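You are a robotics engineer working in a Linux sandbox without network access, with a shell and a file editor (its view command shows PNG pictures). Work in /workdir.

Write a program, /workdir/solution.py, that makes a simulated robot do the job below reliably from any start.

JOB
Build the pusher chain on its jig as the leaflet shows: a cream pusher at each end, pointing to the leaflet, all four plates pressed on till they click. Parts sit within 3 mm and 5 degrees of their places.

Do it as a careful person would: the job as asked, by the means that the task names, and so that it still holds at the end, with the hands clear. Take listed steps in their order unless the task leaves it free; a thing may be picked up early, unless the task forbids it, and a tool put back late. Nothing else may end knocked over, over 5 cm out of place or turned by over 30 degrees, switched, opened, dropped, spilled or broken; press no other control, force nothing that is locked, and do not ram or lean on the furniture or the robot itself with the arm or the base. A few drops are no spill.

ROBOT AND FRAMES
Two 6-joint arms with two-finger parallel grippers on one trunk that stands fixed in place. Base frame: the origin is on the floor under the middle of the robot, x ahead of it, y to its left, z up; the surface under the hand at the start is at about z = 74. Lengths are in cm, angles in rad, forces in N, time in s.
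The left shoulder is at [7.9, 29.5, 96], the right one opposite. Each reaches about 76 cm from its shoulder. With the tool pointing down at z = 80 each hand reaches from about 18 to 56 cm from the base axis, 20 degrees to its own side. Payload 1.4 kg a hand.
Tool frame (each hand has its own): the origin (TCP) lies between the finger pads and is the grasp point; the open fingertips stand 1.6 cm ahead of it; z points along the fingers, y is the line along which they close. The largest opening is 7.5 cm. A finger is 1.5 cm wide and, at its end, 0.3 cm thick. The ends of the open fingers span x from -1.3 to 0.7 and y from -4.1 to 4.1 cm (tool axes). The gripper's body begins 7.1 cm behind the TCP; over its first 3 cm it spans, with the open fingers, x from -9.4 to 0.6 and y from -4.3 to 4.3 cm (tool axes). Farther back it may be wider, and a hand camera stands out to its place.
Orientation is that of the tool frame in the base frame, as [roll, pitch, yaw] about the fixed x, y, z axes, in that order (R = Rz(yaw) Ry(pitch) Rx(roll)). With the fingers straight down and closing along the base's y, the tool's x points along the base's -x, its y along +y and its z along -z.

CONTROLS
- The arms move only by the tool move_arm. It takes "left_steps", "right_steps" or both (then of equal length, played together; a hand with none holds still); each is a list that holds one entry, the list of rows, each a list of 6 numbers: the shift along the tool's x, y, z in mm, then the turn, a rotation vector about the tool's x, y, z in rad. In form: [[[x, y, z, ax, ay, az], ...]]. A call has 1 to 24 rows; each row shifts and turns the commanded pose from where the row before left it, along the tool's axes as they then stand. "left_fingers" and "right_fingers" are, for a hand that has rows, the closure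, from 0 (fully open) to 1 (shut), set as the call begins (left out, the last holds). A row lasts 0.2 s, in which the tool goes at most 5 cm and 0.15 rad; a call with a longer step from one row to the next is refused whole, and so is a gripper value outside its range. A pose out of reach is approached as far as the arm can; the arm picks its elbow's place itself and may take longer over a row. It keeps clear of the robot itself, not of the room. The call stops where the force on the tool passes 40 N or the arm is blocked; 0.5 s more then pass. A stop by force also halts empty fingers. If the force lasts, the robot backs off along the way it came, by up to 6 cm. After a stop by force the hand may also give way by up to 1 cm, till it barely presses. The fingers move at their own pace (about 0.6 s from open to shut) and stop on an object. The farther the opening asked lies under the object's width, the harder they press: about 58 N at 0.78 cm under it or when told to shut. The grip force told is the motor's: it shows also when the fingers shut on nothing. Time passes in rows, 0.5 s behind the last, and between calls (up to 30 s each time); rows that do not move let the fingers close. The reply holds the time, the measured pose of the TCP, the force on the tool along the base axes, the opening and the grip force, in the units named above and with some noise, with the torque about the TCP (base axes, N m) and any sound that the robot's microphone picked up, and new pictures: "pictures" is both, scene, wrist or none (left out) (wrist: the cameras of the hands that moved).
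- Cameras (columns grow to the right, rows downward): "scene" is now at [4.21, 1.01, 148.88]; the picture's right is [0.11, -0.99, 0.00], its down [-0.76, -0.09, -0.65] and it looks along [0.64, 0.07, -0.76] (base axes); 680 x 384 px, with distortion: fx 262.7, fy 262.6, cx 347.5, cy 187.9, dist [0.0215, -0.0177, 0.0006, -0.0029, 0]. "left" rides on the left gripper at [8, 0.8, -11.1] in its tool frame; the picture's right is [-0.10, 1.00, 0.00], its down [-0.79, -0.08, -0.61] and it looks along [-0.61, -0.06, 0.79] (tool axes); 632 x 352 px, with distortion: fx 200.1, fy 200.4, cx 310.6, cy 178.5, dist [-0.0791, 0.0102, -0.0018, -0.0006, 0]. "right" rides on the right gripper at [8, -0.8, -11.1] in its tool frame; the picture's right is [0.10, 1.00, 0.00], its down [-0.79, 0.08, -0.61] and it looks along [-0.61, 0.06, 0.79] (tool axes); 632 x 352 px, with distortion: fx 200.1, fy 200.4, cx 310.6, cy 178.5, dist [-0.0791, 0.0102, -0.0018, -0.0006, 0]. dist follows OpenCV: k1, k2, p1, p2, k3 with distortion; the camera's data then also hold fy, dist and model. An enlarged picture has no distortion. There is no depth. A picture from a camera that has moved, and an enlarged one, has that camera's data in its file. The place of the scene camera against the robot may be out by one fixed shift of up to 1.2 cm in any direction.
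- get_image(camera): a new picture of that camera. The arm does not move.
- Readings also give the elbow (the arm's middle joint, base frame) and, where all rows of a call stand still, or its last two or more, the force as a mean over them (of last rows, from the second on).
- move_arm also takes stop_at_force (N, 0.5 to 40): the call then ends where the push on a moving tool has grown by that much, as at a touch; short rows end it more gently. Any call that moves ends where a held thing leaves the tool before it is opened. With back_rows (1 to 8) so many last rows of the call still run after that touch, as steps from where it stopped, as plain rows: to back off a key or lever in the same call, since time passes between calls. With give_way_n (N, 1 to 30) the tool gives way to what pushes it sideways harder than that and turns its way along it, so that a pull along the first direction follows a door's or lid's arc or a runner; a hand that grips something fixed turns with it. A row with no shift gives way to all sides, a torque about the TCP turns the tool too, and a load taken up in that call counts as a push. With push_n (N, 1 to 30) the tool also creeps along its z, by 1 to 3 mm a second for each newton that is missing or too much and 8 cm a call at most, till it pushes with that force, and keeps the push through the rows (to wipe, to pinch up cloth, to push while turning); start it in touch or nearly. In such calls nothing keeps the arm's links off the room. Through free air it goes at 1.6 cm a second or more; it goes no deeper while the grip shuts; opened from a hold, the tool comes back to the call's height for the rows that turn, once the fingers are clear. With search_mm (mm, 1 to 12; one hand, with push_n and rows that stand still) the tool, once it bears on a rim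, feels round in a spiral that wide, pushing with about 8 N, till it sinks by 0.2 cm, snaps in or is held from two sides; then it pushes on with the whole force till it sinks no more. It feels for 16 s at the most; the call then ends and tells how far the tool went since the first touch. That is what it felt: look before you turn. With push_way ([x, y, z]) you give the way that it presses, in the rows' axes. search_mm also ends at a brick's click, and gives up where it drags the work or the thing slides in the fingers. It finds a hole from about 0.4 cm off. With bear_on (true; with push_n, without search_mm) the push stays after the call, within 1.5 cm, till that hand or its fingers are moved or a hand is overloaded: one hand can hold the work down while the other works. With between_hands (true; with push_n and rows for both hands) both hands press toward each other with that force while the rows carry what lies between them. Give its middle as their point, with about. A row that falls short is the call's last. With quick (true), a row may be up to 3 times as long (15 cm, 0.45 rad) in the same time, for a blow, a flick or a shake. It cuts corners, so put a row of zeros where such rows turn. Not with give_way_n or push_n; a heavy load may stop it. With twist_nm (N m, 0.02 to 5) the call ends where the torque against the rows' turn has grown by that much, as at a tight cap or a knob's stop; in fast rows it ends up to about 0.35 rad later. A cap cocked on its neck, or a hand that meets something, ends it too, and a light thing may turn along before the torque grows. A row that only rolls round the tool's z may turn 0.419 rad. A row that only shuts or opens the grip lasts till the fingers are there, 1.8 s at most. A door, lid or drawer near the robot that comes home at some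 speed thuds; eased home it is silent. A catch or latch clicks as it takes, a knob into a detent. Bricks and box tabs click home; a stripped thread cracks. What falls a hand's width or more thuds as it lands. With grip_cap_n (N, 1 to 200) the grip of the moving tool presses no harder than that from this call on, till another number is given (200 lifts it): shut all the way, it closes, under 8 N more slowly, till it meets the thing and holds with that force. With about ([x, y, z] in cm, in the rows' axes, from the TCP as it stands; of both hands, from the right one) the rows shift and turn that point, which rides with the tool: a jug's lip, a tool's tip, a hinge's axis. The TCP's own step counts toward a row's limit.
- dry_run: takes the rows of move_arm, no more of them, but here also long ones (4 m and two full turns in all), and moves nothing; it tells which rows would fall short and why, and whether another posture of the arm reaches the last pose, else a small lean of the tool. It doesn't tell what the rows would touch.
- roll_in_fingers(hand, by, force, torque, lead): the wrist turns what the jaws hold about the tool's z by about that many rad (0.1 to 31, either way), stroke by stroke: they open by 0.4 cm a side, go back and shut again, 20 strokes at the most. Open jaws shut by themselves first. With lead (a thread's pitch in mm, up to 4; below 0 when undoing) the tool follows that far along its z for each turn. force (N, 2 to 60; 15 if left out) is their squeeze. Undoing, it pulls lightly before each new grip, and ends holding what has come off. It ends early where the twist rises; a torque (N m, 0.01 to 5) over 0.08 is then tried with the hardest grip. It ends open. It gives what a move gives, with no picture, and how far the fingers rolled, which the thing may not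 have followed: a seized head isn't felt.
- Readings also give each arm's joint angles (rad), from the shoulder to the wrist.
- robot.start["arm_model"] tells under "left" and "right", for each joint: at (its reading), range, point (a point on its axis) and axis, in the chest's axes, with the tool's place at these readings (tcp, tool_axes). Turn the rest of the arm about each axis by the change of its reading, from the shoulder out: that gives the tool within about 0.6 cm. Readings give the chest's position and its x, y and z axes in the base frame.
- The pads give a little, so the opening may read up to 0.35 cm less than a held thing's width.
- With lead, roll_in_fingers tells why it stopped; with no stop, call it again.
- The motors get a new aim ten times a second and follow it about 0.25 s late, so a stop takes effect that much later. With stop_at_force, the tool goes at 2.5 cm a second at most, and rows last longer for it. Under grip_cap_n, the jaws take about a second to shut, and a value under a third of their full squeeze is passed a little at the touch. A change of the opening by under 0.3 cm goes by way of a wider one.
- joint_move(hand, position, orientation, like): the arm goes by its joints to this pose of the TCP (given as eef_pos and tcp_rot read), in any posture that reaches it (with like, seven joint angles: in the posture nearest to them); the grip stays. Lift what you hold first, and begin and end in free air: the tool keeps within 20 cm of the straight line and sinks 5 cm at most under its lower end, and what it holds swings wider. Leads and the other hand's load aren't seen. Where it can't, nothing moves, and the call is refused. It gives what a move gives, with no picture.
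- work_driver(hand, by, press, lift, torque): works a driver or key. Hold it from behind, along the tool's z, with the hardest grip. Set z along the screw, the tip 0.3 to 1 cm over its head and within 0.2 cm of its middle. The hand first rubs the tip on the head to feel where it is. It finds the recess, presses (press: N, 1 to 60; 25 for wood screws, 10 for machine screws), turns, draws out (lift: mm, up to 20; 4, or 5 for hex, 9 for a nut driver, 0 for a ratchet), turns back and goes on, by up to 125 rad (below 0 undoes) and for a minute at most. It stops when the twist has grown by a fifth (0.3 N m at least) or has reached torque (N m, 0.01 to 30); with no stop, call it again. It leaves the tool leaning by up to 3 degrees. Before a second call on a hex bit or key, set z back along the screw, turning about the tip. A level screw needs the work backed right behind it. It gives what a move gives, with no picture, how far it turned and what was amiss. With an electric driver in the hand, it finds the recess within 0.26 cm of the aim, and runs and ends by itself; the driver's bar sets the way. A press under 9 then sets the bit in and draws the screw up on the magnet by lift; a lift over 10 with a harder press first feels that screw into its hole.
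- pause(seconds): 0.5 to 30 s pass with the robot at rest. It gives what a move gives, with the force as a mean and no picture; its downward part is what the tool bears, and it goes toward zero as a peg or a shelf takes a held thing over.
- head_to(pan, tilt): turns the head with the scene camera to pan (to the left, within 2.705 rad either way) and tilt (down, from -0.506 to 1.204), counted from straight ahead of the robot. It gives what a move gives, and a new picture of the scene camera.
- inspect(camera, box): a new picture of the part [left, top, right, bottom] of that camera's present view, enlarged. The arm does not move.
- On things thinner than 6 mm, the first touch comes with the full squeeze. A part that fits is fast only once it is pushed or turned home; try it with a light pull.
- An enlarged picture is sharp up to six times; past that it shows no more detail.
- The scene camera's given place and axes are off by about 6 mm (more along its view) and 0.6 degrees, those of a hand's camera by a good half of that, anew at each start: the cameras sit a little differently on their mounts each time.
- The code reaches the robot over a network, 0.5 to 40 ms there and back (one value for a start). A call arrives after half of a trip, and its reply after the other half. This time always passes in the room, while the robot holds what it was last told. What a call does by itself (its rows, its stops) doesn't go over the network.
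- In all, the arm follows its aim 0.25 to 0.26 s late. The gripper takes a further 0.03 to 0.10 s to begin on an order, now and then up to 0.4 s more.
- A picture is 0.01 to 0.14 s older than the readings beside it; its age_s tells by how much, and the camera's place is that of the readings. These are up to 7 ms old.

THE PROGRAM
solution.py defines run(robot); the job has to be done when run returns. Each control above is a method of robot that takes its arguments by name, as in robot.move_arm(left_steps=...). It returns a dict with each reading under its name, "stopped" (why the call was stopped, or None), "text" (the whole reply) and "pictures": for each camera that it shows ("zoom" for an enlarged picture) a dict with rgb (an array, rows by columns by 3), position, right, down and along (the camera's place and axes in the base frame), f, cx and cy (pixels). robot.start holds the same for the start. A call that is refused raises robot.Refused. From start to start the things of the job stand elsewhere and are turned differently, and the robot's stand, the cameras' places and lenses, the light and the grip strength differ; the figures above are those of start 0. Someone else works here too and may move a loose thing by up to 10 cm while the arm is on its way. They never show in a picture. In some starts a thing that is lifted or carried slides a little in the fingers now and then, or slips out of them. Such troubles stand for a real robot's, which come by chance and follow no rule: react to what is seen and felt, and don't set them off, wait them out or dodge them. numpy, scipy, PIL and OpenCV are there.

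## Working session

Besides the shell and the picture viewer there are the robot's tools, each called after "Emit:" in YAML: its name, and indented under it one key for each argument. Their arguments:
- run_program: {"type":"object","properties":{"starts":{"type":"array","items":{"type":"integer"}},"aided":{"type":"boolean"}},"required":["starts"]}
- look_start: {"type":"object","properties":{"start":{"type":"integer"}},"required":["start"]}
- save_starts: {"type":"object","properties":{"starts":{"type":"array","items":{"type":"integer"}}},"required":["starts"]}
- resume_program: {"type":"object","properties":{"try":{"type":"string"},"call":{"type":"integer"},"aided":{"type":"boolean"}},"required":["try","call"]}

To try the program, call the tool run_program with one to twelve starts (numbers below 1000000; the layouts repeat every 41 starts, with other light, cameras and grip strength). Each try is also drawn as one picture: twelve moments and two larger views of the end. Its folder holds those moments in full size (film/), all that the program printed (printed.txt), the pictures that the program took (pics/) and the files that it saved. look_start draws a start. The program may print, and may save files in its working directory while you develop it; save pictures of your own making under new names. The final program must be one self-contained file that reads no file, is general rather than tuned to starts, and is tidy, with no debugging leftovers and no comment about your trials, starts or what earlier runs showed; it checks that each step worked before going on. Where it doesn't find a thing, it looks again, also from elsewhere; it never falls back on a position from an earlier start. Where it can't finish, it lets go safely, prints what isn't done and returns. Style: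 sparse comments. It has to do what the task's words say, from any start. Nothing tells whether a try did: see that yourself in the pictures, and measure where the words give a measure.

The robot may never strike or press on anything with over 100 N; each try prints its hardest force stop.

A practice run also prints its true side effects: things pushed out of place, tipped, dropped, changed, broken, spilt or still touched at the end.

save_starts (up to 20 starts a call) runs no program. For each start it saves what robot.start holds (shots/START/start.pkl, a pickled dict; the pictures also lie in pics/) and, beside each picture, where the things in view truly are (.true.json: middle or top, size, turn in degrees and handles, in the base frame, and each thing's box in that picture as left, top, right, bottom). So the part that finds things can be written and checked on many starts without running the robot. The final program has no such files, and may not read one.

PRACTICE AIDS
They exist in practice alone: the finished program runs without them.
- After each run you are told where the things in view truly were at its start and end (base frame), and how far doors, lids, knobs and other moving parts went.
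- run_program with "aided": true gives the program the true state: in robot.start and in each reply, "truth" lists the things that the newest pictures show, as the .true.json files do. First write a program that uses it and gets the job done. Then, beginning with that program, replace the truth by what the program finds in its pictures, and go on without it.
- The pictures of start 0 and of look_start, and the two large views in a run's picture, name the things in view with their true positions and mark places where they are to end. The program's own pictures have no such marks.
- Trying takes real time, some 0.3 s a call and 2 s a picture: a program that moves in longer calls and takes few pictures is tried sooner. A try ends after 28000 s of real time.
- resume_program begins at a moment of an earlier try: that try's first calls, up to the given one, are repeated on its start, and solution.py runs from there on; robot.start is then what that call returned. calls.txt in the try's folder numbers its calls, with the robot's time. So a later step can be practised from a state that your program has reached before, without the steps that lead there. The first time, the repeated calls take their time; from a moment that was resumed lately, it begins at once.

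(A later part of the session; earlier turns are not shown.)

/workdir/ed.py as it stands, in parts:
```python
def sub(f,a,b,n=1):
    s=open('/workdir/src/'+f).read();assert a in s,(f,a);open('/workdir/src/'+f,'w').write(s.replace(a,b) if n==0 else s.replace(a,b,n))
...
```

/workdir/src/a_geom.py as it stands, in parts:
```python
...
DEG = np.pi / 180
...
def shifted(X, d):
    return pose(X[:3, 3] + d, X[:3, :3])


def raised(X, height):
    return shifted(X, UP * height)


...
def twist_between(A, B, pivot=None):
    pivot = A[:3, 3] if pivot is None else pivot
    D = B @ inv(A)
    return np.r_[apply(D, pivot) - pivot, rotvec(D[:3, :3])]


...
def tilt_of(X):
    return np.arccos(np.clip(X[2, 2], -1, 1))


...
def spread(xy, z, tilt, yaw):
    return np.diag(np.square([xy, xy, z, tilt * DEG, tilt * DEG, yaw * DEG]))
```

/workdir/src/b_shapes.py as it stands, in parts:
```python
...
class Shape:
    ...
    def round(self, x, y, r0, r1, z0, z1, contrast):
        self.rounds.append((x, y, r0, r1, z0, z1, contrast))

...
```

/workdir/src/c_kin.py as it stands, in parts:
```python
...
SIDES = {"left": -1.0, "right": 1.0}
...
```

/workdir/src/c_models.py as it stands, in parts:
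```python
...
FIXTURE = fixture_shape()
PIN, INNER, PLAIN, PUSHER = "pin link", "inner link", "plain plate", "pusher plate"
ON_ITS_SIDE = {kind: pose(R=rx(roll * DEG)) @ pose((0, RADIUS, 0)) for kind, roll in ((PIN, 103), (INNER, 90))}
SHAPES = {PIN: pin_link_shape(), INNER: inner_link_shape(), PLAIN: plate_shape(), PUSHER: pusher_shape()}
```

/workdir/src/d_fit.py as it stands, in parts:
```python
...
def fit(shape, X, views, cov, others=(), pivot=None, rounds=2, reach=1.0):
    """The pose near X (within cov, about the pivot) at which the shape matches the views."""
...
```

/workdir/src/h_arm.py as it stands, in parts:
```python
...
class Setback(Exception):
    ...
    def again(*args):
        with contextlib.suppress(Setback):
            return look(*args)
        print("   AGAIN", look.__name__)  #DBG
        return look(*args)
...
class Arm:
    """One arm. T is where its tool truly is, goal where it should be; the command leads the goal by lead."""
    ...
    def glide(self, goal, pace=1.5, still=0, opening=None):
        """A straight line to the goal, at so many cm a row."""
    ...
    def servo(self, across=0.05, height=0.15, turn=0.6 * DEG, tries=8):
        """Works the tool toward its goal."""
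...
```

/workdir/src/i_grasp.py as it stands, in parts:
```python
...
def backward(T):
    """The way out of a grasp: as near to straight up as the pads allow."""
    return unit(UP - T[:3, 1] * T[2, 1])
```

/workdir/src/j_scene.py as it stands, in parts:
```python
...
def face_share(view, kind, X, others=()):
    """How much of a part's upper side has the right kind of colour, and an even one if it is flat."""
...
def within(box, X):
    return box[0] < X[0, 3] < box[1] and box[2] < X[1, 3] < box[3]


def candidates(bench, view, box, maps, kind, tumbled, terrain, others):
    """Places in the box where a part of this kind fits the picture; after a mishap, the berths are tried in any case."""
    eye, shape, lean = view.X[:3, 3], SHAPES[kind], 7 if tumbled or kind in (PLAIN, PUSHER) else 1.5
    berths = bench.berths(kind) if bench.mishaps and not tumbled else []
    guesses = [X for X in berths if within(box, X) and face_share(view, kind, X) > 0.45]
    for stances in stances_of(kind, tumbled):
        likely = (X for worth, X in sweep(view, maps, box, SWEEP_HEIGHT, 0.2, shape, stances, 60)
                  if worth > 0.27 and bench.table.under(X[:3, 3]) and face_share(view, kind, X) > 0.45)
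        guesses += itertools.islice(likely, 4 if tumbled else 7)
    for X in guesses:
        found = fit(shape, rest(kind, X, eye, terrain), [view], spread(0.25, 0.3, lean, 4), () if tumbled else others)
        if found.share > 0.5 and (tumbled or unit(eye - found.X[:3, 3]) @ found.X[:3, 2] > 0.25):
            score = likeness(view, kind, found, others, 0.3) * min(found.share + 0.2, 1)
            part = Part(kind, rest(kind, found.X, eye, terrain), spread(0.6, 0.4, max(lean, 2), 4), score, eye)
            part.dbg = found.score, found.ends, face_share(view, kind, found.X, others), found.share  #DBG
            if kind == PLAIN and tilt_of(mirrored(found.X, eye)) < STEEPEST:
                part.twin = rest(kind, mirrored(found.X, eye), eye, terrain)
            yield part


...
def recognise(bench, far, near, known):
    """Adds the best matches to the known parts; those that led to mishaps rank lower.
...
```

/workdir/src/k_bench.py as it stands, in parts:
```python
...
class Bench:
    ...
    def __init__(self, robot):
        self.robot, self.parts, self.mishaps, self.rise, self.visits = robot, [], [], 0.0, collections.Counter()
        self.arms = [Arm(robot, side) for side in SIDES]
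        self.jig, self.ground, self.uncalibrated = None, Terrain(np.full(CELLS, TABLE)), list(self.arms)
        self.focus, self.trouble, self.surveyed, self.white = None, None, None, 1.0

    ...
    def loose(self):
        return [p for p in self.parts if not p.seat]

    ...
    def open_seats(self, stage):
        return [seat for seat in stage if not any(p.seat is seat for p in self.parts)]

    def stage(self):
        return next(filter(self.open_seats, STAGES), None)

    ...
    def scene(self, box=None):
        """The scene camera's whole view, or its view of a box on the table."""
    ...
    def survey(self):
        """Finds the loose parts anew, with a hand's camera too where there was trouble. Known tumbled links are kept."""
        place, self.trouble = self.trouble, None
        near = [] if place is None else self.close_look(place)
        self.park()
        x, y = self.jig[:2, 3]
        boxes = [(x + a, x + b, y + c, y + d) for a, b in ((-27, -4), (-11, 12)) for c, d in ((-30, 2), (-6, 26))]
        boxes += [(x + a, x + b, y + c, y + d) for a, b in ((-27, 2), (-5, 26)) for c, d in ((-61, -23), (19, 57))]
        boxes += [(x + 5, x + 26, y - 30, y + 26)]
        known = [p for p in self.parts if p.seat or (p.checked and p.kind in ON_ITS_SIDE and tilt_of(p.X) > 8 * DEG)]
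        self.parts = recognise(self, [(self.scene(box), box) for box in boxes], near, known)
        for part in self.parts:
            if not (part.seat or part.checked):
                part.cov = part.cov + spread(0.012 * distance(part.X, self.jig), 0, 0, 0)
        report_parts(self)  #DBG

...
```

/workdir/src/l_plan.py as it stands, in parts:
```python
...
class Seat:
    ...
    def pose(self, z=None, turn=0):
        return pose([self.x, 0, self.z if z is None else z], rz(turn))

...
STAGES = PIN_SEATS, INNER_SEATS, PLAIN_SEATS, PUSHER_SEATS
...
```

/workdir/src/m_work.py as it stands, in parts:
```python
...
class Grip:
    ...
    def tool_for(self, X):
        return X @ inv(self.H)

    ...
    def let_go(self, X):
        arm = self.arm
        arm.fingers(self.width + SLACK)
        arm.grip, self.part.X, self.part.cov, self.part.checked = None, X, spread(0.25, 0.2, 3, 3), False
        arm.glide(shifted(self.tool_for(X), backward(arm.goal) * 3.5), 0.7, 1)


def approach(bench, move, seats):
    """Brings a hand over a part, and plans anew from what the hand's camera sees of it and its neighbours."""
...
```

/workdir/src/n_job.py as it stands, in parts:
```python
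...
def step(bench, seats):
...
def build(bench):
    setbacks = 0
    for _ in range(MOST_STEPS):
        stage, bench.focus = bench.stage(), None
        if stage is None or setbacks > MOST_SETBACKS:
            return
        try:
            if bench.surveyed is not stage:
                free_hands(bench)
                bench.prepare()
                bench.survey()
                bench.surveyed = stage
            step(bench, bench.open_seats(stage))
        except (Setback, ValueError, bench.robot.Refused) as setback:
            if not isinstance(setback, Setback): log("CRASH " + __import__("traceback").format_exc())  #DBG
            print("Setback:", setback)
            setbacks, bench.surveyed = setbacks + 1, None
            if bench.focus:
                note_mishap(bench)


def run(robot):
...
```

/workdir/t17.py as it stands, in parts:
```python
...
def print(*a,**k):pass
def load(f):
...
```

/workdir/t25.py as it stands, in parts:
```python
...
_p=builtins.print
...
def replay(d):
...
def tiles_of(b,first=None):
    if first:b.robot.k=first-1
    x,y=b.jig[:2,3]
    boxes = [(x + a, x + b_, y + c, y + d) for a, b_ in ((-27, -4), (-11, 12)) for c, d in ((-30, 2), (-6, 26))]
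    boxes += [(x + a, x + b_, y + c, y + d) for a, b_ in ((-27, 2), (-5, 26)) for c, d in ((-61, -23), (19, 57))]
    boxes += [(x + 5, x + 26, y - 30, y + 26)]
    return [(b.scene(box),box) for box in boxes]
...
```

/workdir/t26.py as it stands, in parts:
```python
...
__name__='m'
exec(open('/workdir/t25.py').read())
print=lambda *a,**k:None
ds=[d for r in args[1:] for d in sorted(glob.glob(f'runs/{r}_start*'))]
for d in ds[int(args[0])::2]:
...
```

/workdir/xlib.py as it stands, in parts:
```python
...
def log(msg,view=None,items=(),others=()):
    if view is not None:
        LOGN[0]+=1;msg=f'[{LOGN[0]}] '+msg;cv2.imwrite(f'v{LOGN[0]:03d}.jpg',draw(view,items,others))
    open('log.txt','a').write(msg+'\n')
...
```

View /tmp/m.png

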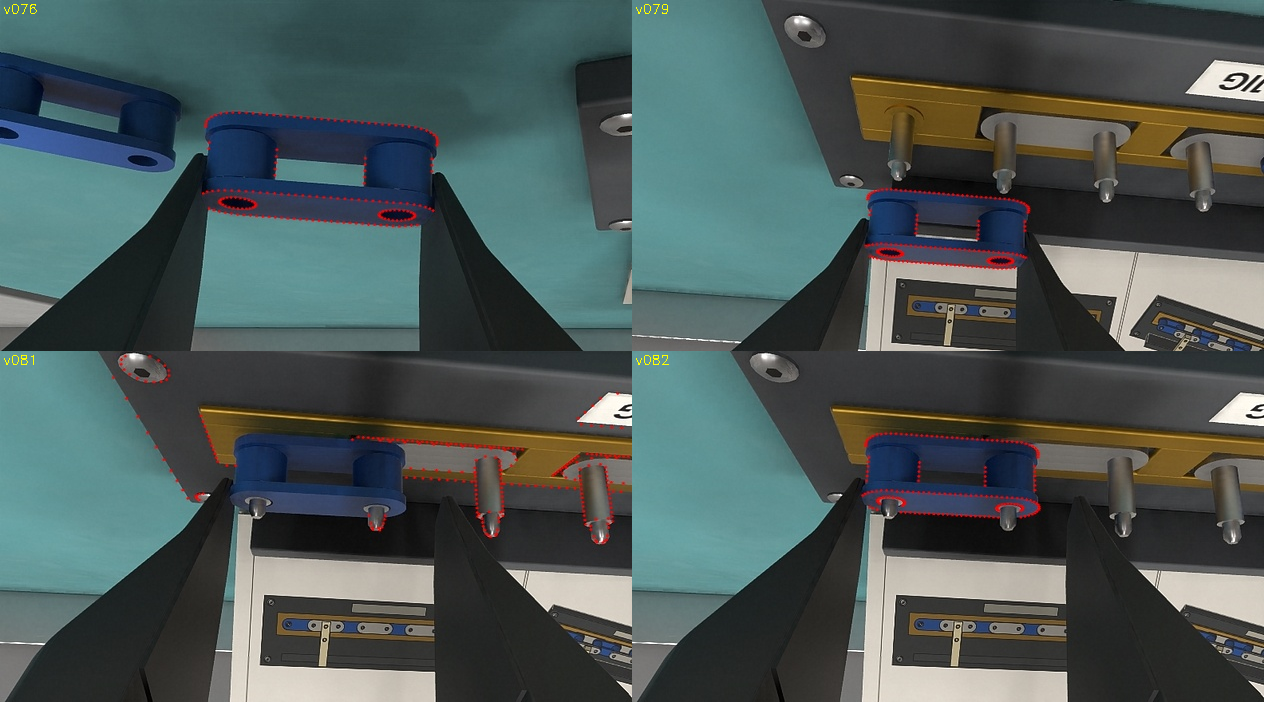

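```bash
cd /workdir && cat > /tmp/a.py <<'E'
import json,glob,numpy as np
for f in sorted(glob.glob('runs/030_start298/pics/*_zoom.json')):
    d=json.load(open(f))
    p=np.array(d['position'])
    if p[2]<110 and p[1]<5: print(f[-14:],p.round(2),np.round(d['along'],2))
E
python /tmp/a.py | sed -n 20,60p; cat src/i_grasp.py; grep -n "SLACK" src/*.py | head -3
```

```text
/476_zoom.json [ 41.93 -30.93  88.89] [-0.25  0.56 -0.79]
/480_zoom.json [ 35.31 -12.53  89.87] [ 0.5   0.21 -0.84]
/491_zoom.json [40.06  3.63 88.27] [ 0.13 -0.84 -0.53]
/492_zoom.json [40.06  3.63 88.27] [ 0.13 -0.84 -0.53]
/502_zoom.json [40.27  3.4  85.38] [ 0.13 -0.84 -0.53]
/509_zoom.json [39.93  3.52 85.19] [ 0.13 -0.83 -0.54]
/546_zoom.json [39.27 -8.2  84.96] [ 0.87 -0.4  -0.28]
/547_zoom.json [39.27 -8.2  84.96] [ 0.87 -0.4  -0.28]
/554_zoom.json [39.34 -8.83 82.05] [ 0.86 -0.41 -0.32]
/569_zoom.json [39.56 -8.6  82.28] [ 0.86 -0.41 -0.31]
/574_zoom.json [45.3  -4.45 86.2 ] [ 0.94  0.07 -0.32]
/578_zoom.json [45.39 -4.44 85.1 ] [ 0.94  0.07 -0.33]
/631_zoom.json [45.23 -4.15 82.61] [ 0.93  0.09 -0.35]
/633_zoom.json [ 45.23 -27.63  91.57] [ 0.44  0.5  -0.74]
/647_zoom.json [ 44.8  -27.92  89.18] [ 0.43  0.5  -0.75]
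/651_zoom.json [ 38.23 -23.87  97.07] [ 0.73  0.22 -0.65]
/654_zoom.json [ 52.89 -38.51  93.91] [-0.25  0.89 -0.39]
/658_zoom.json [48.42 -6.98 94.5 ] [ 0.06 -0.84 -0.53]
/673_zoom.json [ 42.77 -16.5   93.76] [ 0.41 -0.4  -0.82]
/677_zoom.json [ 43.2  -16.81  91.27] [ 0.4  -0.39 -0.83]
/695_zoom.json [ 43.2  -16.62  91.37] [ 0.38 -0.4  -0.83]
/697_zoom.json [ 37.34 -14.98  89.82] [ 0.42  0.34 -0.84]
/708_zoom.json [37.94  3.16 86.18] [ 0.39 -0.82 -0.43]
/709_zoom.json [37.94  3.16 86.18] [ 0.39 -0.82 -0.43]
/714_zoom.json [37.94  2.15 83.87] [ 0.39 -0.81 -0.43]
/728_zoom.json [37.9   2.32 84.14] [ 0.39 -0.81 -0.44]
/836_zoom.json [ 50.13 -20.07  85.22] [-0.12  0.92 -0.37]
/845_zoom.json [ 50.2  -20.02  82.77] [-0.11  0.91 -0.4 ]
/863_zoom.json [ 50.02 -19.83  82.48] [-0.11  0.91 -0.39]
/865_zoom.json [ 43.13 -17.25  88.48] [-0.13  0.6  -0.79]
/876_zoom.json [42.03  4.41 85.63] [-0.08 -0.91 -0.4 ]
/882_zoom.json [42.07  4.65 82.8 ] [-0.07 -0.91 -0.4 ]
/894_zoom.json [41.51  4.8  82.4 ] [-0.08 -0.91 -0.41]


# ---------------------------------------------------------------- choosing grasps

PITCHES = np.arange(-45, 31, 7.5) * DEG
ALONG, ACROSS = 90 * DEG, 0.0
SLACK = 1.0
MIDDLE = {PIN: (0, 0, 0.8), INNER: (0, 0, 0.9), PLAIN: (0, 0, 0.15), PUSHER: (0, 1.1, 0.4)}


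def hold(point, closing, pitch, depth):
    """The tool's pose whose pads are centred on the point, with the fingertips' lowest corner at the depth."""
    R = tool(closing, pitch)
    levels = np.linspace(TIP, -2, 73)
    edges = [np.c_[x, 0 * levels, levels] @ R.T for x in (finger_section(levels, 0)[2], 0 * levels + TIP_FRONT)]
    lowest = min(e[0, 2] for e in edges)
    tip = np.linspace(edges[0][0], edges[1][0], 25)
    sides = [np.r_[tip[::way], e] if e[0, 2] > lowest + 1e-6 else e for e, way in zip(edges, (-1, 1))]
    middle = np.mean([[np.interp(lowest + point[2] - depth, s[:, 2], s[:, i]) for i in (0, 1)] for s in sides], 0)
    return pose([point[0] - middle[0], point[1] - middle[1], depth - lowest], R)


class Grasp:
    """The tool's pose G in a held part's frame, and the pose rest over a free spot in which the part is let go.

    A skewed grasp starts from another pose and swings the part round.
    """

    def __init__(self, G, width, risk, pivot=(0, 0, 0), skew=0.0, rest=np.eye(4)):
        self.G, self.width, self.risk, self.rest = G, width, risk, rest
        self.start = moved(G, np.r_[0, 0, 0, UP * skew], np.array(pivot))
        self.span = round(width / np.cos(skew) + 1.9 * abs(np.tan(skew)), 2)


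def clears(kind, G, width):
    return SHAPES[kind].gap(apply(G, finger_points(width + SLACK))).min() > 0.12


@functools.cache
def grasps_of(kind):
    ways = {
        PIN: [((0, 0, 1.3), ALONG, 0.65, 4.38, 0, 0)]
        + [((x, 0, 1.3), a * DEG, 0.65, 0.78, 1.2, 0) for x in (-HALF, HALF) for a in range(0, 180, 20)],
        INNER: [((0, 0, 1.4), ALONG, 0.55, 5.4, 0.4, 0)]
        + [((x, 0, 1.4), ACROSS, 0.45, 1.8, 0.5 * abs(x) + abs(skew) / 10, skew * DEG)
           for x in (0, -1.5, 1.5) for skew in (0, -20, 20, -40, 40)]
        + [((x, 0, 1.6), ACROSS, 1.0, 1.8, 1.5 + 0.5 * abs(x) + abs(skew) / 10, skew * DEG)
           for x in (0, -0.8, 0.8, -1.5, 1.5, -2.2, 2.2) for skew in (0, -20, 20)],
        PLAIN: [((x, 0, max(d, -0.05) + 0.17), closing, d, width, risk + 0.3 * abs(x) + extra, 0)
                for x, closing, width, risk in (*((x, ACROSS, 1.8, 0) for x in (0, -1, 1)), (0, ALONG, 5.4, 0.8))
                for d, extra in ((-0.15, 0), (0, 0.15), (0.1, 1.5))]
        + [((0, 0, 0.17), ACROSS, 0, 1.8, 4, skew * DEG) for skew in (-30, 30)],
        PUSHER: [((0, y, 0.9), ALONG, 0.48, 1.2, 0.2 * abs(y - 1.9), 0) for y in (0.6, 1.9, 3.2, 4.5)]
        + [((0, 3.8, 0.9), ALONG, 0.48, 1.2, 4, skew * DEG) for skew in (-30, 30)],
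    }[kind]
    found = []
    for (point, closing, depth, width, risk, skew), pitch, turn in itertools.product(ways, PITCHES, (0, np.pi)):
        G = hold(point, closing + turn, pitch, depth)
        if clears(kind, G, width) and (not skew or pitch < -25 * DEG):
            lean = (pitch / (30 * DEG)) ** 2 * (0.7 if pitch < 0 else 0.3) * (1.7 if kind in (PLAIN, INNER) else 1)
            found.append(Grasp(G, width, risk + lean, point, skew))
    return found


@functools.cache
def righting_grasps(kind):
    """Grasps of a link on its side. Let go nearly upright, it falls onto its plate; held across, it stays as it is."""
    lying, found = ON_ITS_SIDE[kind], []
    ways = {
        PIN: [((0, 0, 0.15), ALONG, 0.3, 5.4, 0)] + [((x, 0, 1.5), ALONG, 0.17, 0.78, 2) for x in (-HALF, HALF)],
        INNER: [((0, 0, 0.9), ALONG, 0.3, 5.4, 0), ((0, 0, 0.9), ACROSS, 0.6, 1.8, 1)],
    }[kind]
    for (point, closing, depth, width, risk), pitch, turn in itertools.product(ways, PITCHES, (0, np.pi)):
        G = inv(lying) @ hold(apply(lying, point), closing + turn, pitch, depth)
        for last in (PITCHES[[0, 1, 6, -2, -1]] if closing == ALONG else [pitch]) if clears(kind, G, width) else ():
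            rest = pose(R=tool(closing + turn, last) @ G[:3, :3].T)
            lowest = min(apply(rest, surface_points(kind))[:, 2].min(),
                         apply(rest @ G, finger_points(width))[:, 2].min() - 0.2)
            lean = min(tilt_of(rest), np.pi - tilt_of(rest) if kind == INNER else np.pi) / DEG
            cost = risk + np.clip((lean - (35 if kind == PIN else 25)) / 5, 0, 5) + 0.5 * (pitch ** 2 + last ** 2)
            found.append(Grasp(G, width, cost, rest=shifted(rest, -np.r_[apply(rest, MIDDLE[kind])[:2], lowest])))
    return found


@functools.cache
def touches_of(kind):
    """Poses of the shut fingertips on top of a part. Leaning sideways, they reach farther than any grasp."""
    top, found = {INNER: INNER_TOP, PUSHER: BAR_TOP}.get(kind, PLATE), []
    leans = [(pitch, 0) for pitch in (15, 0, -15, -30, -45)] + [(0, roll) for roll in (-55, -45, -30, 30, 45, 55)]
    for yaw, (pitch, roll) in itertools.product(range(0, 360, 30), leans):
        R = tool(yaw * DEG, pitch * DEG, roll * DEG)
        tips = finger_points(0.0) @ R.T
        G = pose(UP * top - tips[tips[:, 2] < tips[:, 2].min() + 0.01].mean(0), R)
        if clears(kind, raised(G, 0.3), -SLACK):
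            found.append(Grasp(G, 0.0, (pitch ** 2 + roll ** 2) / 45 ** 2))
    return found


def reach_cost(arm, poses):
    """Rises as the poses, or those 5 cm above them, come near the arm's limits or its own shoulder."""
    above = poses.copy()
    above[..., 2, 3] += 5
    q = np.stack([arm.cal.rough_joints(poses), arm.cal.rough_joints(above)])
    room = np.minimum(leeway(q), (q[..., 2] - 0.58) * 0.6).min(0)
    lens = (poses @ (10.4, 0, -12.5, 1))[..., :2]
    column = np.linalg.norm(lens - shoulder(arm.side)[:2], axis=-1)
    cost = 0.8 * (1 - room / 0.25).clip(0) ** 2 + 30 * (0.05 - room).clip(0)
    cost += 0.25 * (15 - column).clip(0) + 2 * (q[0, ..., 2] - 2.45).clip(0)
    return np.where((leeway(q).min(0) > 0.05) & (column > 9.5), cost, np.inf)


def room_cost(terrain, poses, widths):
    """Rises as the open fingers come near anything; infinite where the hand does not fit."""
    cost = np.where(terrain.depth(poses, BULK, 1.0) > -0.7, np.inf, 0.0)
    for width in np.unique(widths):
        these = np.flatnonzero((widths == width) & np.isfinite(cost))
        shut = terrain.depth(poses[these], finger_points(width), 0.1)
        depths = [terrain.depth(poses[these], finger_points(width + SLACK), grow) for grow in (0.1, 0.3, 0.5)]
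        cost[these] += np.where((shut > 0.09) | (depths[0] > 0.22), np.inf, 0)
        cost[these] += 6 * (depths[0] - 0.07).clip(0) + 1.2 * (depths[1] > 0.2) + 0.3 * (depths[2] > 0.2)
    return cost


def trunk_cost(arm, X):
    """The robot keeps the hand, as if it were wide open, off its trunk and shoulder."""
    if X[0, 3] > 32:
        return 0.0
    hull = apply(forward(arm.side, arm.cal.rough_joints(X)), np.r_[BULK, finger_points(OPEN)[::3]])
    gap = min(TRUNK.gap(hull).min(), np.linalg.norm(hull[:, :2] - shoulder(arm.side)[:2], axis=1).min() - 6.5)
    return 1.5 * max(2.2 - gap, 0) if gap > 0.7 else np.inf


def grasp_costs(arm, poses, widths, terrain):
    cost = reach_cost(arm, poses)
    able = np.flatnonzero(np.isfinite(cost))
    cost[able] += room_cost(terrain, poses[able], widths[able]) + [trunk_cost(arm, X) for X in poses[able]]
    return cost


def backward(T):
    """The way out of a grasp: as near to straight up as the pads allow."""
    return unit(UP - T[:3, 1] * T[2, 1])
src/i_grasp.py:7:SLACK = 1.0
src/i_grasp.py:36:    return SHAPES[kind].gap(apply(G, finger_points(width + SLACK))).min() > 0.12
src/i_grasp.py:94:        if clears(kind, raised(G, 0.3), -SLACK):
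```

```bash
cd /workdir && cat src/l_plan.py | head -70; cat > t27.py <<'E'
"""colour share at each link seat in every survey of saved runs: t27.py run..."""
import sys
args=sys.argv[1:];sys.argv=['x']
__name__='m'
exec(open('/workdir/t25.py').read())
print=lambda *a,**k:None
for d in [d for r in args for d in sorted(glob.glob(f'runs/{r}_start*'))]:
    b=replay(d)
    eye=b.whole.X[:3,3]
    zs=sorted(int(os.path.basename(f).split('_')[0]) for f in glob.glob(d+'/pics/*_zoom.json'))
    zs=[n for n in zs if json.load(open(f'{d}/pics/{n:03d}_zoom.json'))['position'][2]>135]
    firsts=[n for n in zs if n-1 not in zs and n+8 in zs]
    out=[]
    for n in firsts[1:]:
        tiles=tiles_of(b,n)
        row=''
        for st in STAGES[:2]:
            for s in st:
                X=b.jig@s.pose()
                row+=' %.1f'%max(face_share(v,s.kind,X,[(FIXTURE,b.jig)]) for v,box in tiles if within(box,X))
            row+=' /'
        if not out or out[-1]!=row:out.append(row)
    _p(d[5:],'|'.join(out).replace('1.0','1').replace('0.0','0').replace('0.','.'),flush=True)
E
timeout 500 python t27.py 030 029 028 027
```

```text
# ---------------------------------------------------------------- planning a transfer

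DETOUR = 1.5
SLIDE = {PLAIN: 3.3, PUSHER: 4.5, PIN: 7.0, INNER: 8.0}
LINK = np.array([(-HALF, 0, 0), (HALF, 0, 0)])


class Move:
    """An arm takes a part by a grasp and sets it down at the pose X, a seat or a free spot, for the sake of the part goal."""

    def __init__(self, part, cost=np.inf, arm=None, grasp=None, X=None, seat=None):
        self.part, self.cost, self.arm, self.grasp, self.X, self.seat = part, cost, arm, grasp, X, seat
        self.goal = part

    @property
    def start(self):
        return self.part.X @ self.grasp.start


def behind(x, y):
    return (x > BASE[0] - 2) & (x < BASE[1] + 2) & (y > BASE[3])


def free_spots(bench, kind, terrain, count):
    """Level places for a part on the table or the rack, with the cost of lying near the table's edge."""
    n = 8000
    poses = np.tile(bench.jig, (n, 1, 1))
    poses[:, :3, :3] = Rotation.from_rotvec(np.outer(RNG.integers(24, size=n) * 15 * DEG, UP)).as_matrix()
    poses[:, :2, 3] += np.c_[RNG.uniform(-24, 6, n), RNG.normal(0, 25, n)]
    points = surface_points(kind)[::2] @ poses[:, :3, :3].swapaxes(1, 2) + poses[:, None, :3, 3]
    high, low = terrain.under(points, 1.0).max(1), terrain.under(points, -0.5).min(1)
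    poses[:, 2, 3] = low
    level = (high - low < 0.03) & (low < TABLE + 0.7) & (bench.table.under(points, -2.0).min(1) > 0)
    chosen = np.flatnonzero(level & ~behind(*apply(inv(bench.jig), points).T[:2]).any(0))[:count]
    return poses[chosen], 0.6 * (1 - bench.table.under(points[chosen], -5.0).min(1))


def covered(part, terrain):
    points = apply(part.X, surface_points(part.kind))
    return (terrain.under(points, -0.1) > points[:, 2] + 0.5).mean()


def plan(bench, part, seats):
    """The cheapest next move of a part toward one of the seats; with no seats, to any free spot."""
    grasps, seats = (righting_grasps(part.kind), ()) if part.lying else (grasps_of(part.kind), seats)
    terrain = bench.terrain(part)
    seats = [seat for seat in seats if covered(Part(seat.kind, bench.jig @ seat.pose(seat.release)), terrain) < 0.05]
    G, width, risk, start, span, rest = (np.array([getattr(g, name) for g in grasps])
                                         for name in ("G", "width", "risk", "start", "span", "rest"))
    doubt = 20 * max(covered(part, terrain) - 0.05, 0) + part.failures
    whims = np.random.default_rng(part.failures).random((2, len(G))) * min(part.failures, 3)
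    take, give, best = {}, {}, Move(part)
    for arm, whim in zip(bench.arms, whims):
        take[arm] = risk + grasp_costs(arm, part.X @ start, span, terrain) + doubt + whim
        give[arm] = np.full(len(G), np.inf)
        for seat in seats:
            for turn in seat.turns:
                X = bench.jig @ seat.pose(seat.release, turn)
                cost = grasp_costs(arm, X @ G, width, terrain) + risk
                give[arm] = np.minimum(give[arm], cost)
                g = np.argmin(take[arm] + cost)
                if take[arm][g] + cost[g] < best.cost:
                    best = Move(part, take[arm][g] + cost[g], arm, grasps[g], X, seat)
    least = min(t.min() for t in take.values())
    if best.cost <= least + DETOUR or least == np.inf:
        return best
    spots, edge = free_spots(bench, part.kind, terrain, 400)
    edge += 0.01 * np.linalg.norm(spots[:, :2, 3] - (part.X[:2, 3] + bench.jig[:2, 3]) / 2, axis=1)
030_start290  1 1 1 .9 / 0 0 0 0 /| 1 1 1 1 / 0 0 0 0 /| .9 .8 .8 .8 / 1 1 1 1 /| .9 .6 .5 .8 / .9 .8 .9 1 /
030_start294  1 1 .9 .1 / 0 0 0 0 /| 1 1 1 .1 / 0 0 0 0 /| 1 1 .5 1 / 0 0 0 0 /| 1 1 1 1 / 0 0 0 0 /| .9 .8 .8 .8 / 1 1 1 1 /| .9 .6 .5 .8 / .9 .8 .9 1 /
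030_start296  1 1 .2 1 / 0 0 0 0 /| 1 1 1 1 / 0 0 0 0 /| .9 .9 .8 .8 / 1 0 1 1 /| .9 .8 .8 .8 / 1 1 1 1 /| .9 .7 .6 .8 / .9 .8 .9 1 /
030_start298  .6 1 .8 1 / 0 0 0 0 /| 1 1 1 1 / 0 0 0 0 /| .9 .8 .9 1 / 1 1 0 0 /| .9 .8 .8 .9 / 1 1 1 0 /| .8 .7 .7 .9 / .9 .9 .9 0 /
030_start299  .7 1 .9 1 / 0 0 0 0 /| 1 1 1 1 / 0 0 0 0 /| .9 .8 .8 .8 / 1 1 1 1 /| .9 .7 .6 .8 / .8 .8 .9 1 /| .7 .7 .6 .8 / .8 .8 .9 1 /
030_start300  .3 .8 1 1 / 0 0 0 0 /| 1 1 1 1 / 0 0 0 0 /| .8 .8 .8 .8 / 1 1 1 1 /| .9 .7 .8 .8 / .9 .9 1 1 /| .9 .7 .7 .8 / .9 .8 .9 1 /
030_start301  1 1 1 1 / 0 0 0 0 /| 1 1 .9 .8 / 0 0 1 1 /| .9 .8 .8 .8 / 1 1 1 1 /| .9 .8 .4 .8 / 1 .9 .9 1 /| .9 .5 .4 .8 / .9 .9 .9 1 /
030_start302  1 .3 1 1 / 0 0 0 0 /| 1 1 1 1 / 0 0 0 0 /| .8 .8 .8 .8 / 1 1 1 1 /| .8 .8 .8 .8 / .9 .8 .9 1 /
030_start303  1 1 1 1 / 0 0 0 0 /| .9 .8 .8 .8 / 1 1 1 1 /| .9 .6 .6 .8 / .9 .8 .9 1 /
030_start304  1 1 1 1 / 0 0 0 0 /| .9 .8 .8 .8 / 1 1 1 1 /| .9 .5 .5 .8 / .9 .9 .9 1 /
030_start306  .8 .9 1 1 / 0 0 0 0 /| 1 1 1 1 / 0 0 0 0 /| .8 .8 .8 .8 / 1 1 1 1 /| .8 .6 .5 .8 / .9 .8 .9 1 /
030_start307  1 1 1 1 / 0 0 0 0 /| .9 .8 .8 .8 / 1 1 1 1 /| .9 .7 .6 .8 / .9 .8 .9 1 /
029_start246  1 1 1 1 / 0 0 0 0 /| .9 .8 .8 .8 / 1 1 1 1 /| .9 .6 .7 .8 / .9 .9 .9 1 /
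029_start247  1 1 1 1 / 0 0 0 0 /| .8 .8 .8 .8 / 1 1 1 1 /| .8 .7 .7 .8 / .9 .8 .9 1 /
029_start248  1 1 1 .4 / 0 0 0 0 /| 1 1 1 1 / 0 0 0 0 /| .9 .9 .8 .8 / 1 1 1 1 /| .9 .8 .7 .8 / .9 .8 .9 1 /
029_start250  1 1 1 1 / 0 0 0 0 /| .9 .8 .8 .8 / 1 1 1 1 /| .9 .5 .5 .8 / .9 .9 .9 1 /
029_start251  .7 1 1 1 / 0 0 0 0 /| .7 1 .6 1 / 0 0 0 0 /| 1 1 1 1 / 0 0 0 0 /| .8 .8 .8 .8 / 1 1 1 1 /| .8 .5 .5 .8 / .9 .8 .9 1 /
029_start252  1 .7 1 1 / 0 0 0 0 /| 1 1 1 1 / 0 0 0 0 /| .9 .8 .8 .8 / 1 1 1 1 /| .9 .7 .7 .8 / .9 .8 .9 1 /
029_start254  1 1 1 1 / 0 0 0 0 /| .8 .8 .8 .8 / 1 1 1 1 /| .9 .7 .8 .8 / .9 .9 1 1 /| .9 .6 .8 .8 / .9 .9 1 1 /| .9 .7 .8 .8 / .9 .8 .9 1 /
029_start256  1 1 1 1 / 0 0 0 0 /| .9 .8 .8 .8 / 1 1 1 1 /| .9 .7 .6 .8 / .9 .9 .9 1 /
029_start263  1 1 1 1 / 0 0 0 0 /| .9 .8 .8 .8 / 1 1 1 1 /| .9 .5 .8 .8 / .9 .9 1 1 /
029_start264  .9 1 1 .1 / 0 0 0 0 /| 1 1 1 1 / 0 0 0 0 /| .9 .8 .9 .8 / 1 1 1 1 /| .9 .8 .8 .8 / .9 .9 .9 1 /
029_start271  1 1 1 1 / 0 0 0 0 /| .8 .8 .8 .8 / 1 1 1 1 /| .8 .5 .5 .8 / .9 .8 .9 1 /
029_start273  1 1 .1 1 / 0 0 0 0 /| 1 1 .2 1 / 0 0 0 0 /| 1 1 1 1 / 0 0 0 0 /| .9 .8 .8 .8 / 1 1 1 1 /| .9 .8 .4 .8 / 1 .9 .9 1 /| .9 .5 .4 .8 / .9 .8 .9 1 /
028_start208  1 1 1 .9 / 0 0 0 0 /| 1 1 1 1 / 0 0 0 0 /| .9 .8 .8 .8 / 1 1 1 1 /| .9 .7 .7 .8 / .9 .8 .9 1 /
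028_start212  1 1 .9 .1 / 0 0 0 0 /| 1 1 1 1 / 0 0 0 0 /| .8 .8 .8 .8 / 1 1 1 1 /| .9 .3 .3 .8 / .9 .8 .9 1 /
028_start214  1 1 .2 1 / 0 0 0 0 /| 1 1 1 1 / 0 0 0 0 /| .8 .8 .8 .8 / 1 1 1 1 /| .8 .5 .5 .8 / .9 .8 .9 1 /
028_start216  .6 1 .8 1 / 0 0 0 0 /| 1 1 1 1 / 0 0 0 0 /| .9 .8 .8 .8 / 1 1 1 1 /| .9 .7 .7 .8 / .8 .8 .9 1 /
028_start217  .6 1 .9 1 / 0 0 0 0 /| .7 1 .9 1 / 0 0 0 0 /| .9 1 1 1 / 0 0 0 0 /| 1 1 1 1 / 0 0 0 0 /| .9 .9 1 .9 / 1 0 0 1 /| .9 .8 .8 .8 / 1 1 1 1 /| .9 .7 .8 .8 / .9 .9 1 1 /| .9 .8 .6 .8 / .9 .8 .9 1 /
028_start218  .4 .8 1 1 / 0 0 0 0 /| 1 1 1 1 / 0 0 0 0 /| .9 .8 .8 .8 / 1 1 1 1 /| .9 .7 .8 .8 / .9 .9 .9 1 /
028_start219  1 1 1 1 / 0 0 0 0 /| .9 .8 .8 .8 / 1 1 1 1 /| .9 .6 .5 .8 / .9 .8 .9 1 /
028_start224  .8 .8 1 1 / 0 0 0 0 /| .8 .9 1 1 / 0 0 0 0 /| 1 1 1 1 / 0 0 0 0 /| .8 .8 .8 .8 / 1 1 1 1 /| .8 .6 .5 .8 / .9 .8 .9 1 /
028_start232  1 1 .1 1 / 0 0 0 0 /| 1 1 1 1 / 0 0 0 0 /| .8 .8 .8 .8 / 1 1 1 1 /| .8 .8 .4 .8 / 1 .9 .9 1 /| .8 .6 .3 .8 / .9 .9 .9 1 /
028_start233  1 1 .8 1 / 0 0 0 0 /| 1 1 1 1 / 0 0 0 0 /| .9 .8 .8 .8 / 1 1 1 1 /
028_start234  1 1 1 1 / 0 0 0 0 /| .8 .8 .8 .8 / 1 1 1 1 /| .8 .7 .8 .8 / .9 .9 1 1 /| .9 .7 .6 .8 / .9 .8 .9 1 /
028_start235  .6 1 1 1 / 0 0 0 0 /| 1 1 1 1 / 0 0 0 0 /| .8 .8 .8 .8 / 1 1 1 1 /| .8 .4 .3 .8 / .9 .8 .9 1 /
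027_start129  1 .7 1 1 / 0 0 0 0 /| 1 1 1 1 / 0 0 0 0 /| .9 .8 .9 .8 / 1 0 1 1 /| .9 .9 .9 .8 / 1 0 1 1 /| .9 .8 .8 .8 / 1 1 1 1 /| .9 .7 .7 .8 / .9 .8 .9 1 /
027_start133  1 1 1 1 / 0 0 0 0 /| .9 .8 .8 .8 / 1 1 1 1 /| .9 .8 .8 .8 / .9 .9 1 1 /| .9 .8 .8 .8 / .9 .8 .9 1 /
027_start179  1 .4 1 1 / 0 0 0 0 /| 1 1 1 1 / 0 0 0 0 /| .8 .8 .8 .8 / 1 1 1 1 /| .9 .9 .8 .8 / .9 .8 .9 1 /
027_start180  1 1 1 1 / 0 0 0 0 /| .9 .8 .8 .8 / 1 1 1 1 /| .9 .5 .6 .8 / .9 .8 .9 1 /
027_start181  1 1 1 1 / 0 0 0 0 /| .9 .8 .8 .8 / 1 1 1 1 /| .9 .6 .8 .8 / .9 .9 1 1 /| .9 .6 .4 .8 / .9 .8 .9 1 /
027_start184  1 1 1 1 / 0 0 0 0 /| .8 .8 .8 .8 / 1 1 1 1 /| .8 .6 .6 .8 / .9 .8 .9 1 /
027_start185  1 1 1 1 / 0 0 0 0 /| .8 .8 .8 .8 / 1 1 1 1 /| .8 .6 .6 .8 / .9 .8 .9 1 /
027_start186  .8 1 1 .3 / 0 0 0 0 /| .8 1 1 .4 / 0 0 0 0 /| 1 1 1 1 / 0 0 0 0 /| .9 .8 .8 .8 / 1 1 1 1 /| .9 .4 .5 .8 / .9 .8 .9 1 /
027_start187  1 .1 .7 1 / 0 0 0 0 /| 1 1 1 1 / 0 0 0 0 /| .9 .8 .8 .8 / 1 1 1 1 /| .9 .6 .6 .8 / .9 .8 .9 1 /
027_start188  .3 1 .6 1 / 0 0 0 0 /| 1 1 1 1 / 0 0 0 0 /| .9 .8 .8 .8 / 1 1 1 1 /| .9 .8 .8 .8 / .9 .8 .9 1 /
027_start189  1 1 1 1 / 0 0 0 0 /| .8 .8 .8 .8 / 1 1 1 1 /| .8 .5 .6 .8 / .8 .8 .9 1 /
027_start190  1 .1 1 1 / 0 0 0 0 /| 1 1 1 1 / 0 0 0 0 /| .8 .8 .9 .8 / 1 1 1 1 /| .8 .8 .8 .8 / 1 1 1 1 /| .8 .7 .6 .8 / .9 .9 .8 1 /
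```

```bash
cd /workdir && sed -n '/^def fit(/,/^def best_fit/p' src/d_fit.py; python - <<'E'
s=open('t27.py').read()
s=s.replace("max(face_share(v,s.kind,X,[(FIXTURE,b.jig)]) for v,box in tiles if within(box,X))","max(fit(SHAPES[s.kind],X,[v],spread(0.15,0.15,1,1),[(FIXTURE,raised(b.jig,-0.25))],rounds=2).score for v,box in tiles if within(box,X))")
open('t28.py','w').write(s)
E
timeout 560 python t28.py 030 029
```

```text
def fit(shape, X, views, cov, others=(), pivot=None, rounds=2, reach=1.0):
    """The pose near X (within cov, about the pivot) at which the shape matches the views."""
    pivot = X[:3, 3] if pivot is None else pivot
    now, width = X, cov * reach ** 2
    for turn in range(rounds + 2):
        wide = turn < rounds
        here = apply(now @ inv(X), pivot)
        extent = np.linalg.norm(apply(now, shape.edges[:, :3]) - here, axis=1).mean()
        slack = np.sqrt(np.diag(width)[:3].max() + np.diag(width)[3:].max() * extent ** 2)
        probes = [Probe(v, shape, now, here, int(np.clip(2.2 * slack * v.scale(here), 5, 48)) if wide else 5, others)
                  for v in views]
        total = sum(p.total for p in probes)
        probes = [p for p in probes if p.count >= 8]
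        if not probes:
            return Fit(X)
        mean = twist_between(now, X, here)
        if wide:
            guess = search(probes, np.zeros(6), width)
            step, info, support = settle(probes, mean, cov, guess, (2.5, 2, 1.5, 1.5))
            width = width * 0.15
        else:
            step, info, support = settle(probes, mean, cov, np.zeros(6), (1.5, 1, 0.8, 0.6, 0.6, 0.6))
        now = moved(now, step, here)
    rows = np.concatenate([p.rows for p in probes])
    due, crosswise = np.where(rows[:, 9] == FAINT, support, 1), np.concatenate([p.crosswise for p in probes])
    ends = (support[crosswise].sum() + 1) / (due[crosswise].sum() + 1)
    return Fit(now, support.sum() / (due.sum() + 1e-9), ends, len(support), info, len(support) / total)


def best_fit(tries, good, *args, worth=lambda found: found.score, **options):
030_start290  .3 .3 .3 .3 / .1 .1 .1 .3 /| .8 .9 .8 .8 / .1 .1 .1 .1 /| .6 .5 .5 .5 / .6 .6 .6 .6 /| .6 .4 .4 .5 / .5 .4 .4 .6 /
030_start294  .3 .3 .2 .2 / .2 .2 .2 .2 /| .8 .8 .2 .3 / .3 .2 .2 .2 /| .8 .8 .8 .8 / .3 .3 .2 .2 /| .7 .5 .5 .5 / .6 .5 .6 .6 /| .7 .2 .2 .5 / .5 .3 .4 .6 /
030_start296  .3 .3 .2 .2 / .1 .1 .2 .2 /| .8 .8 .8 .9 / .1 .1 .1 .2 /| .7 .7 .7 .5 / .6 .2 .6 .7 /| .6 .5 .5 .5 / .6 .6 .6 .7 /| .6 .3 .3 .5 / .5 .3 .5 .7 /
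030_start298  .3 .3 .2 .3 / .1 .1 .1 .1 /| .8 .8 .8 .8 / .1 .1 .1 .1 /| .6 .5 .7 .8 / .7 .6 .1 .1 /| .6 .5 .5 .7 / .7 .6 .6 .1 /| .6 .4 .4 .7 / .5 .3 .5 .1 /
030_start299  .3 .3 .3 .3 / .1 .1 .1 .1 /| .8 .8 .8 .8 / .1 .1 .1 .1 /| .6 .5 .5 .5 / .6 .6 .6 .7 /| .6 .3 .4 .5 / .5 .4 .5 .7 /| .4 .3 .4 .5 / .3 .4 .5 .7 /| .4 .4 .4 .5 / .3 .4 .5 .7 /
030_start300  .2 .3 .3 .3 / .1 .1 .1 .1 /| .8 .8 .9 .8 / .1 .2 .1 .1 /| .6 .5 .5 .5 / .6 .6 .6 .6 /| .6 .3 .5 .5 / .5 .5 .6 .6 /| .6 .3 .4 .5 / .5 .4 .5 .6 /
030_start301  .2 .3 .3 .3 / .2 .2 .2 .2 /| .2 .3 .3 .3 / .1 .2 .2 .2 /| .8 .8 .8 .8 / .3 .3 .3 .2 /| .8 .9 .7 .5 / .3 .3 .6 .7 /| .7 .5 .5 .5 / .6 .6 .6 .7 /| .6 .5 .2 .5 / .6 .5 .5 .7 /| .7 .2 .2 .5 / .5 .3 .5 .7 /
030_start302  .3 .2 .3 .3 / .1 .1 .1 .1 /| .8 .8 .8 .8 / .1 .1 .1 .1 /| .6 .4 .5 .5 / .7 .7 .7 .7 /| .6 .3 .3 .4 / .5 .4 .5 .7 /
030_start303  .3 .3 .3 .3 / .1 .1 .1 .1 /| .8 .8 .8 .8 / .1 .1 .1 .1 /| .6 .4 .5 .5 / .5 .6 .6 .6 /| .6 .2 .3 .5 / .4 .3 .5 .6 /
030_start304  .3 .3 .3 .3 / .2 .2 .2 .2 /| .3 .2 .3 .3 / .2 .2 .2 .2 /| .8 .8 .8 .8 / .3 .3 .2 .2 /| .6 .5 .5 .4 / .5 .6 .6 .7 /| .6 .3 .2 .4 / .4 .3 .5 .7 /
030_start306  .2 .2 .3 .3 / .1 .1 .1 .2 /| .9 .8 .8 .8 / .1 .1 .1 .1 /| .6 .4 .5 .5 / .6 .6 .6 .6 /| .6 .2 .3 .5 / .5 .4 .5 .6 /
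030_start307  .3 .3 .3 .3 / .1 .1 .1 .1 /| .3 .3 .3 .3 / .2 .1 .1 .1 /| .8 .8 .8 .8 / .1 .1 .1 .1 /| .6 .5 .5 .5 / .6 .7 .6 .7 /| .6 .3 .3 .5 / .5 .4 .5 .7 /
029_start246  .3 .3 .3 .3 / .1 .1 .1 .1 /| .8 .8 .8 .8 / .1 .1 .1 .1 /| .6 .4 .5 .4 / .6 .6 .6 .6 /| .6 .3 .4 .4 / .5 .4 .4 .6 /
029_start247  .3 .3 .3 .3 / .1 .1 .1 .2 /| .8 .8 .9 .9 / .1 .1 .1 .2 /| .6 .5 .5 .5 / .6 .6 .6 .7 /| .6 .3 .3 .5 / .5 .4 .5 .7 /
029_start248  .3 .3 .4 .2 / .1 .1 .2 .1 /| .3 .3 .4 .3 / .1 .1 .1 .1 /| .8 .8 .8 .9 / .1 .1 .1 .1 /| .7 .5 .6 .5 / .6 .6 .6 .7 /| .7 .3 .4 .5 / .5 .3 .5 .7 /
029_start250  .2 .3 .3 .3 / .1 .1 .1 .1 /| .3 .3 .3 .3 / .1 .1 .1 .1 /| .8 .8 .8 .8 / .1 .2 .2 .1 /| .6 .5 .5 .5 / .6 .6 .6 .6 /| .6 .3 .2 .5 / .5 .4 .4 .6 /
029_start251  .3 .3 .3 .3 / .2 .1 .2 .2 /| .3 .3 .3 .3 / .2 .1 .2 .1 /| .3 .3 .2 .3 / .2 .2 .2 .2 /| .8 .8 .8 .8 / .2 .3 .3 .2 /| .6 .5 .5 .5 / .6 .6 .6 .6 /| .6 .2 .3 .5 / .5 .3 .4 .6 /| .6 .2 .2 .5 / .5 .3 .5 .6 /
029_start252  .3 .2 .4 .3 / .1 .1 .1 .1 /| .3 .2 .4 .3 / .1 .1 .2 .1 /| .8 .8 .8 .8 / .1 .2 .2 .1 /| .6 .4 .5 .5 / .6 .7 .6 .7 /| .6 .3 .4 .5 / .5 .4 .5 .7 /
029_start254  .3 .3 .3 .3 / .1 .1 .1 .1 /| .8 .8 .9 .8 / .1 .1 .1 .1 /| .6 .4 .5 .5 / .6 .6 .6 .7 /| .6 .2 .5 .5 / .5 .5 .6 .6 /| .6 .3 .5 .5 / .5 .5 .6 .6 /| .6 .2 .3 .5 / .5 .4 .4 .7 /
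029_start256  .3 .3 .3 .3 / .1 .1 .1 .1 /| .8 .9 .9 .8 / .1 .1 .1 .1 /| .6 .4 .5 .5 / .6 .7 .6 .6 /| .6 .3 .4 .5 / .5 .4 .5 .7 /
029_start263  .3 .3 .3 .3 / .2 .3 .2 .2 /| .8 .8 .8 .8 / .3 .3 .3 .2 /| .6 .5 .5 .5 / .6 .6 .6 .7 /| .6 .2 .5 .5 / .5 .5 .6 .7 /| .7 .2 .5 .5 / .4 .5 .6 .7 /| .6 .2 .5 .5 / .4 .5 .6 .7 /| .6 .2 .5 .5 / .5 .5 .6 .7 /| .6 .2 .5 .5 / .4 .5 .6 .7 /
029_start264  .3 .3 .3 .2 / .1 .1 .1 .1 /| .8 .8 .8 .8 / .1 .1 .1 .1 /| .6 .5 .5 .5 / .6 .6 .6 .6 /| .6 .3 .3 .5 / .4 .4 .5 .6 /
029_start271  .3 .2 .3 .3 / .1 .1 .1 .1 /| .2 .2 .3 .3 / .1 .1 .1 .1 /| .8 .8 .8 .8 / .2 .1 .1 .1 /| .6 .5 .5 .5 / .6 .6 .6 .6 /| .6 .2 .2 .5 / .5 .4 .5 .6 /
029_start273  .3 .3 .2 .3 / .2 .2 .2 .2 /| .8 .8 .8 .8 / .3 .3 .2 .2 /| .6 .5 .5 .5 / .5 .5 .5 .6 /| .6 .5 .2 .5 / .5 .4 .4 .6 /| .6 .3 .2 .5 / .4 .3 .4 .6 /
```

```bash
cd /workdir && cat > /tmp/e.py <<'E'
from ed import *
sub('k_bench.py','''        known = [p for p in self.parts if p.seat or (p.checked and p.kind in ON_ITS_SIDE and tilt_of(p.X) > 8 * DEG)]
        self.parts = recognise(self, [(self.scene(box), box) for box in boxes], near, known)
''','''        far = [(self.scene(box), box) for box in boxes]
        gone = [p for p in self.parts if p.seat and p not in self.settled and has_left(p, far, self.jig)]
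        if gone: log(f"GONE {[(p.kind, p.seat.x) for p in gone]}")  #DBG
        self.settled, self.mishaps = [p for p in self.parts if p.seat and p not in gone], self.mishaps + gone
        tumbled = [p for p in self.loose() if p.checked and p.kind in ON_ITS_SIDE and tilt_of(p.X) > 8 * DEG]
        self.parts = recognise(self, far, near, self.settled + tumbled)
''')
sub('k_bench.py','''        """Finds the loose parts anew, with a hand's camera too where there was trouble. Known tumbled links are kept."""''',
'''        """Checks the newly seated parts and finds the loose ones anew, with a hand's camera too where there was trouble."""''')
sub('k_bench.py','''        self.robot, self.parts, self.mishaps, self.rise, self.visits = robot, [], [], 0.0, collections.Counter()
        self.arms = [Arm(robot, side) for side in SIDES]
''','''        self.robot, self.arms = robot, [Arm(robot, side) for side in SIDES]
        self.parts, self.settled, self.mishaps, self.visits = [], [], [], collections.Counter()
''')
sub('k_bench.py','self.focus, self.trouble, self.surveyed, self.white = None, None, None, 1.0','self.focus, self.trouble, self.surveyed, self.rise, self.white = None, None, None, 0.0, 1.0')
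sub('j_scene.py','''def candidates(''','''def has_left(part, tiles, jig):
    """Whether the seat of a link is empty again. A plate that has clicked cannot come off."""
    views, others = [view for view, box in tiles if within(box, part.X)], [(FIXTURE, raised(jig, -0.25))]
    if part.kind == PIN:
        return all(fit(part.shape, part.X, [view], spread(0.15, 0.15, 1, 1), others).score < 0.5 for view in views)
    return part.kind == INNER and all(face_share(view, INNER, part.X) < 0.4 for view in views)


def candidates(''')
sub('n_job.py','''                bench.surveyed = stage
            step(bench, bench.open_seats(stage))''','''                bench.surveyed = stage = bench.stage()
            step(bench, bench.open_seats(stage))''')
sub('m_work.py','''        arm.glide(shifted(self.tool_for(X), backward(arm.goal) * 3.5), 0.7, 1)
''','''        arm.glide(shifted(self.tool_for(X), backward(arm.goal) * 3.5), 0.7, 1)
        log(f"backed off {twist_between(arm.goal, arm.T) * [10, 10, 10, 57, 57, 57]}")  #DBG
        arm.servo(np.inf, 1.0, np.inf)
''')
E
PYTHONPATH=. python /tmp/e.py && grep -n "STAGES\|class Seat" -A3 src/c_models.py src/f_model.py src/g_terrain.py | head -60; python build.py final && python lint.py; python build.py xlib.py
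```

```text
2133 lines
long []
prints ['print("Setback:", setback)', 'print("Not done: " + ", ".join(missing) if missing else "The chain is built, and']
2196 lines
```

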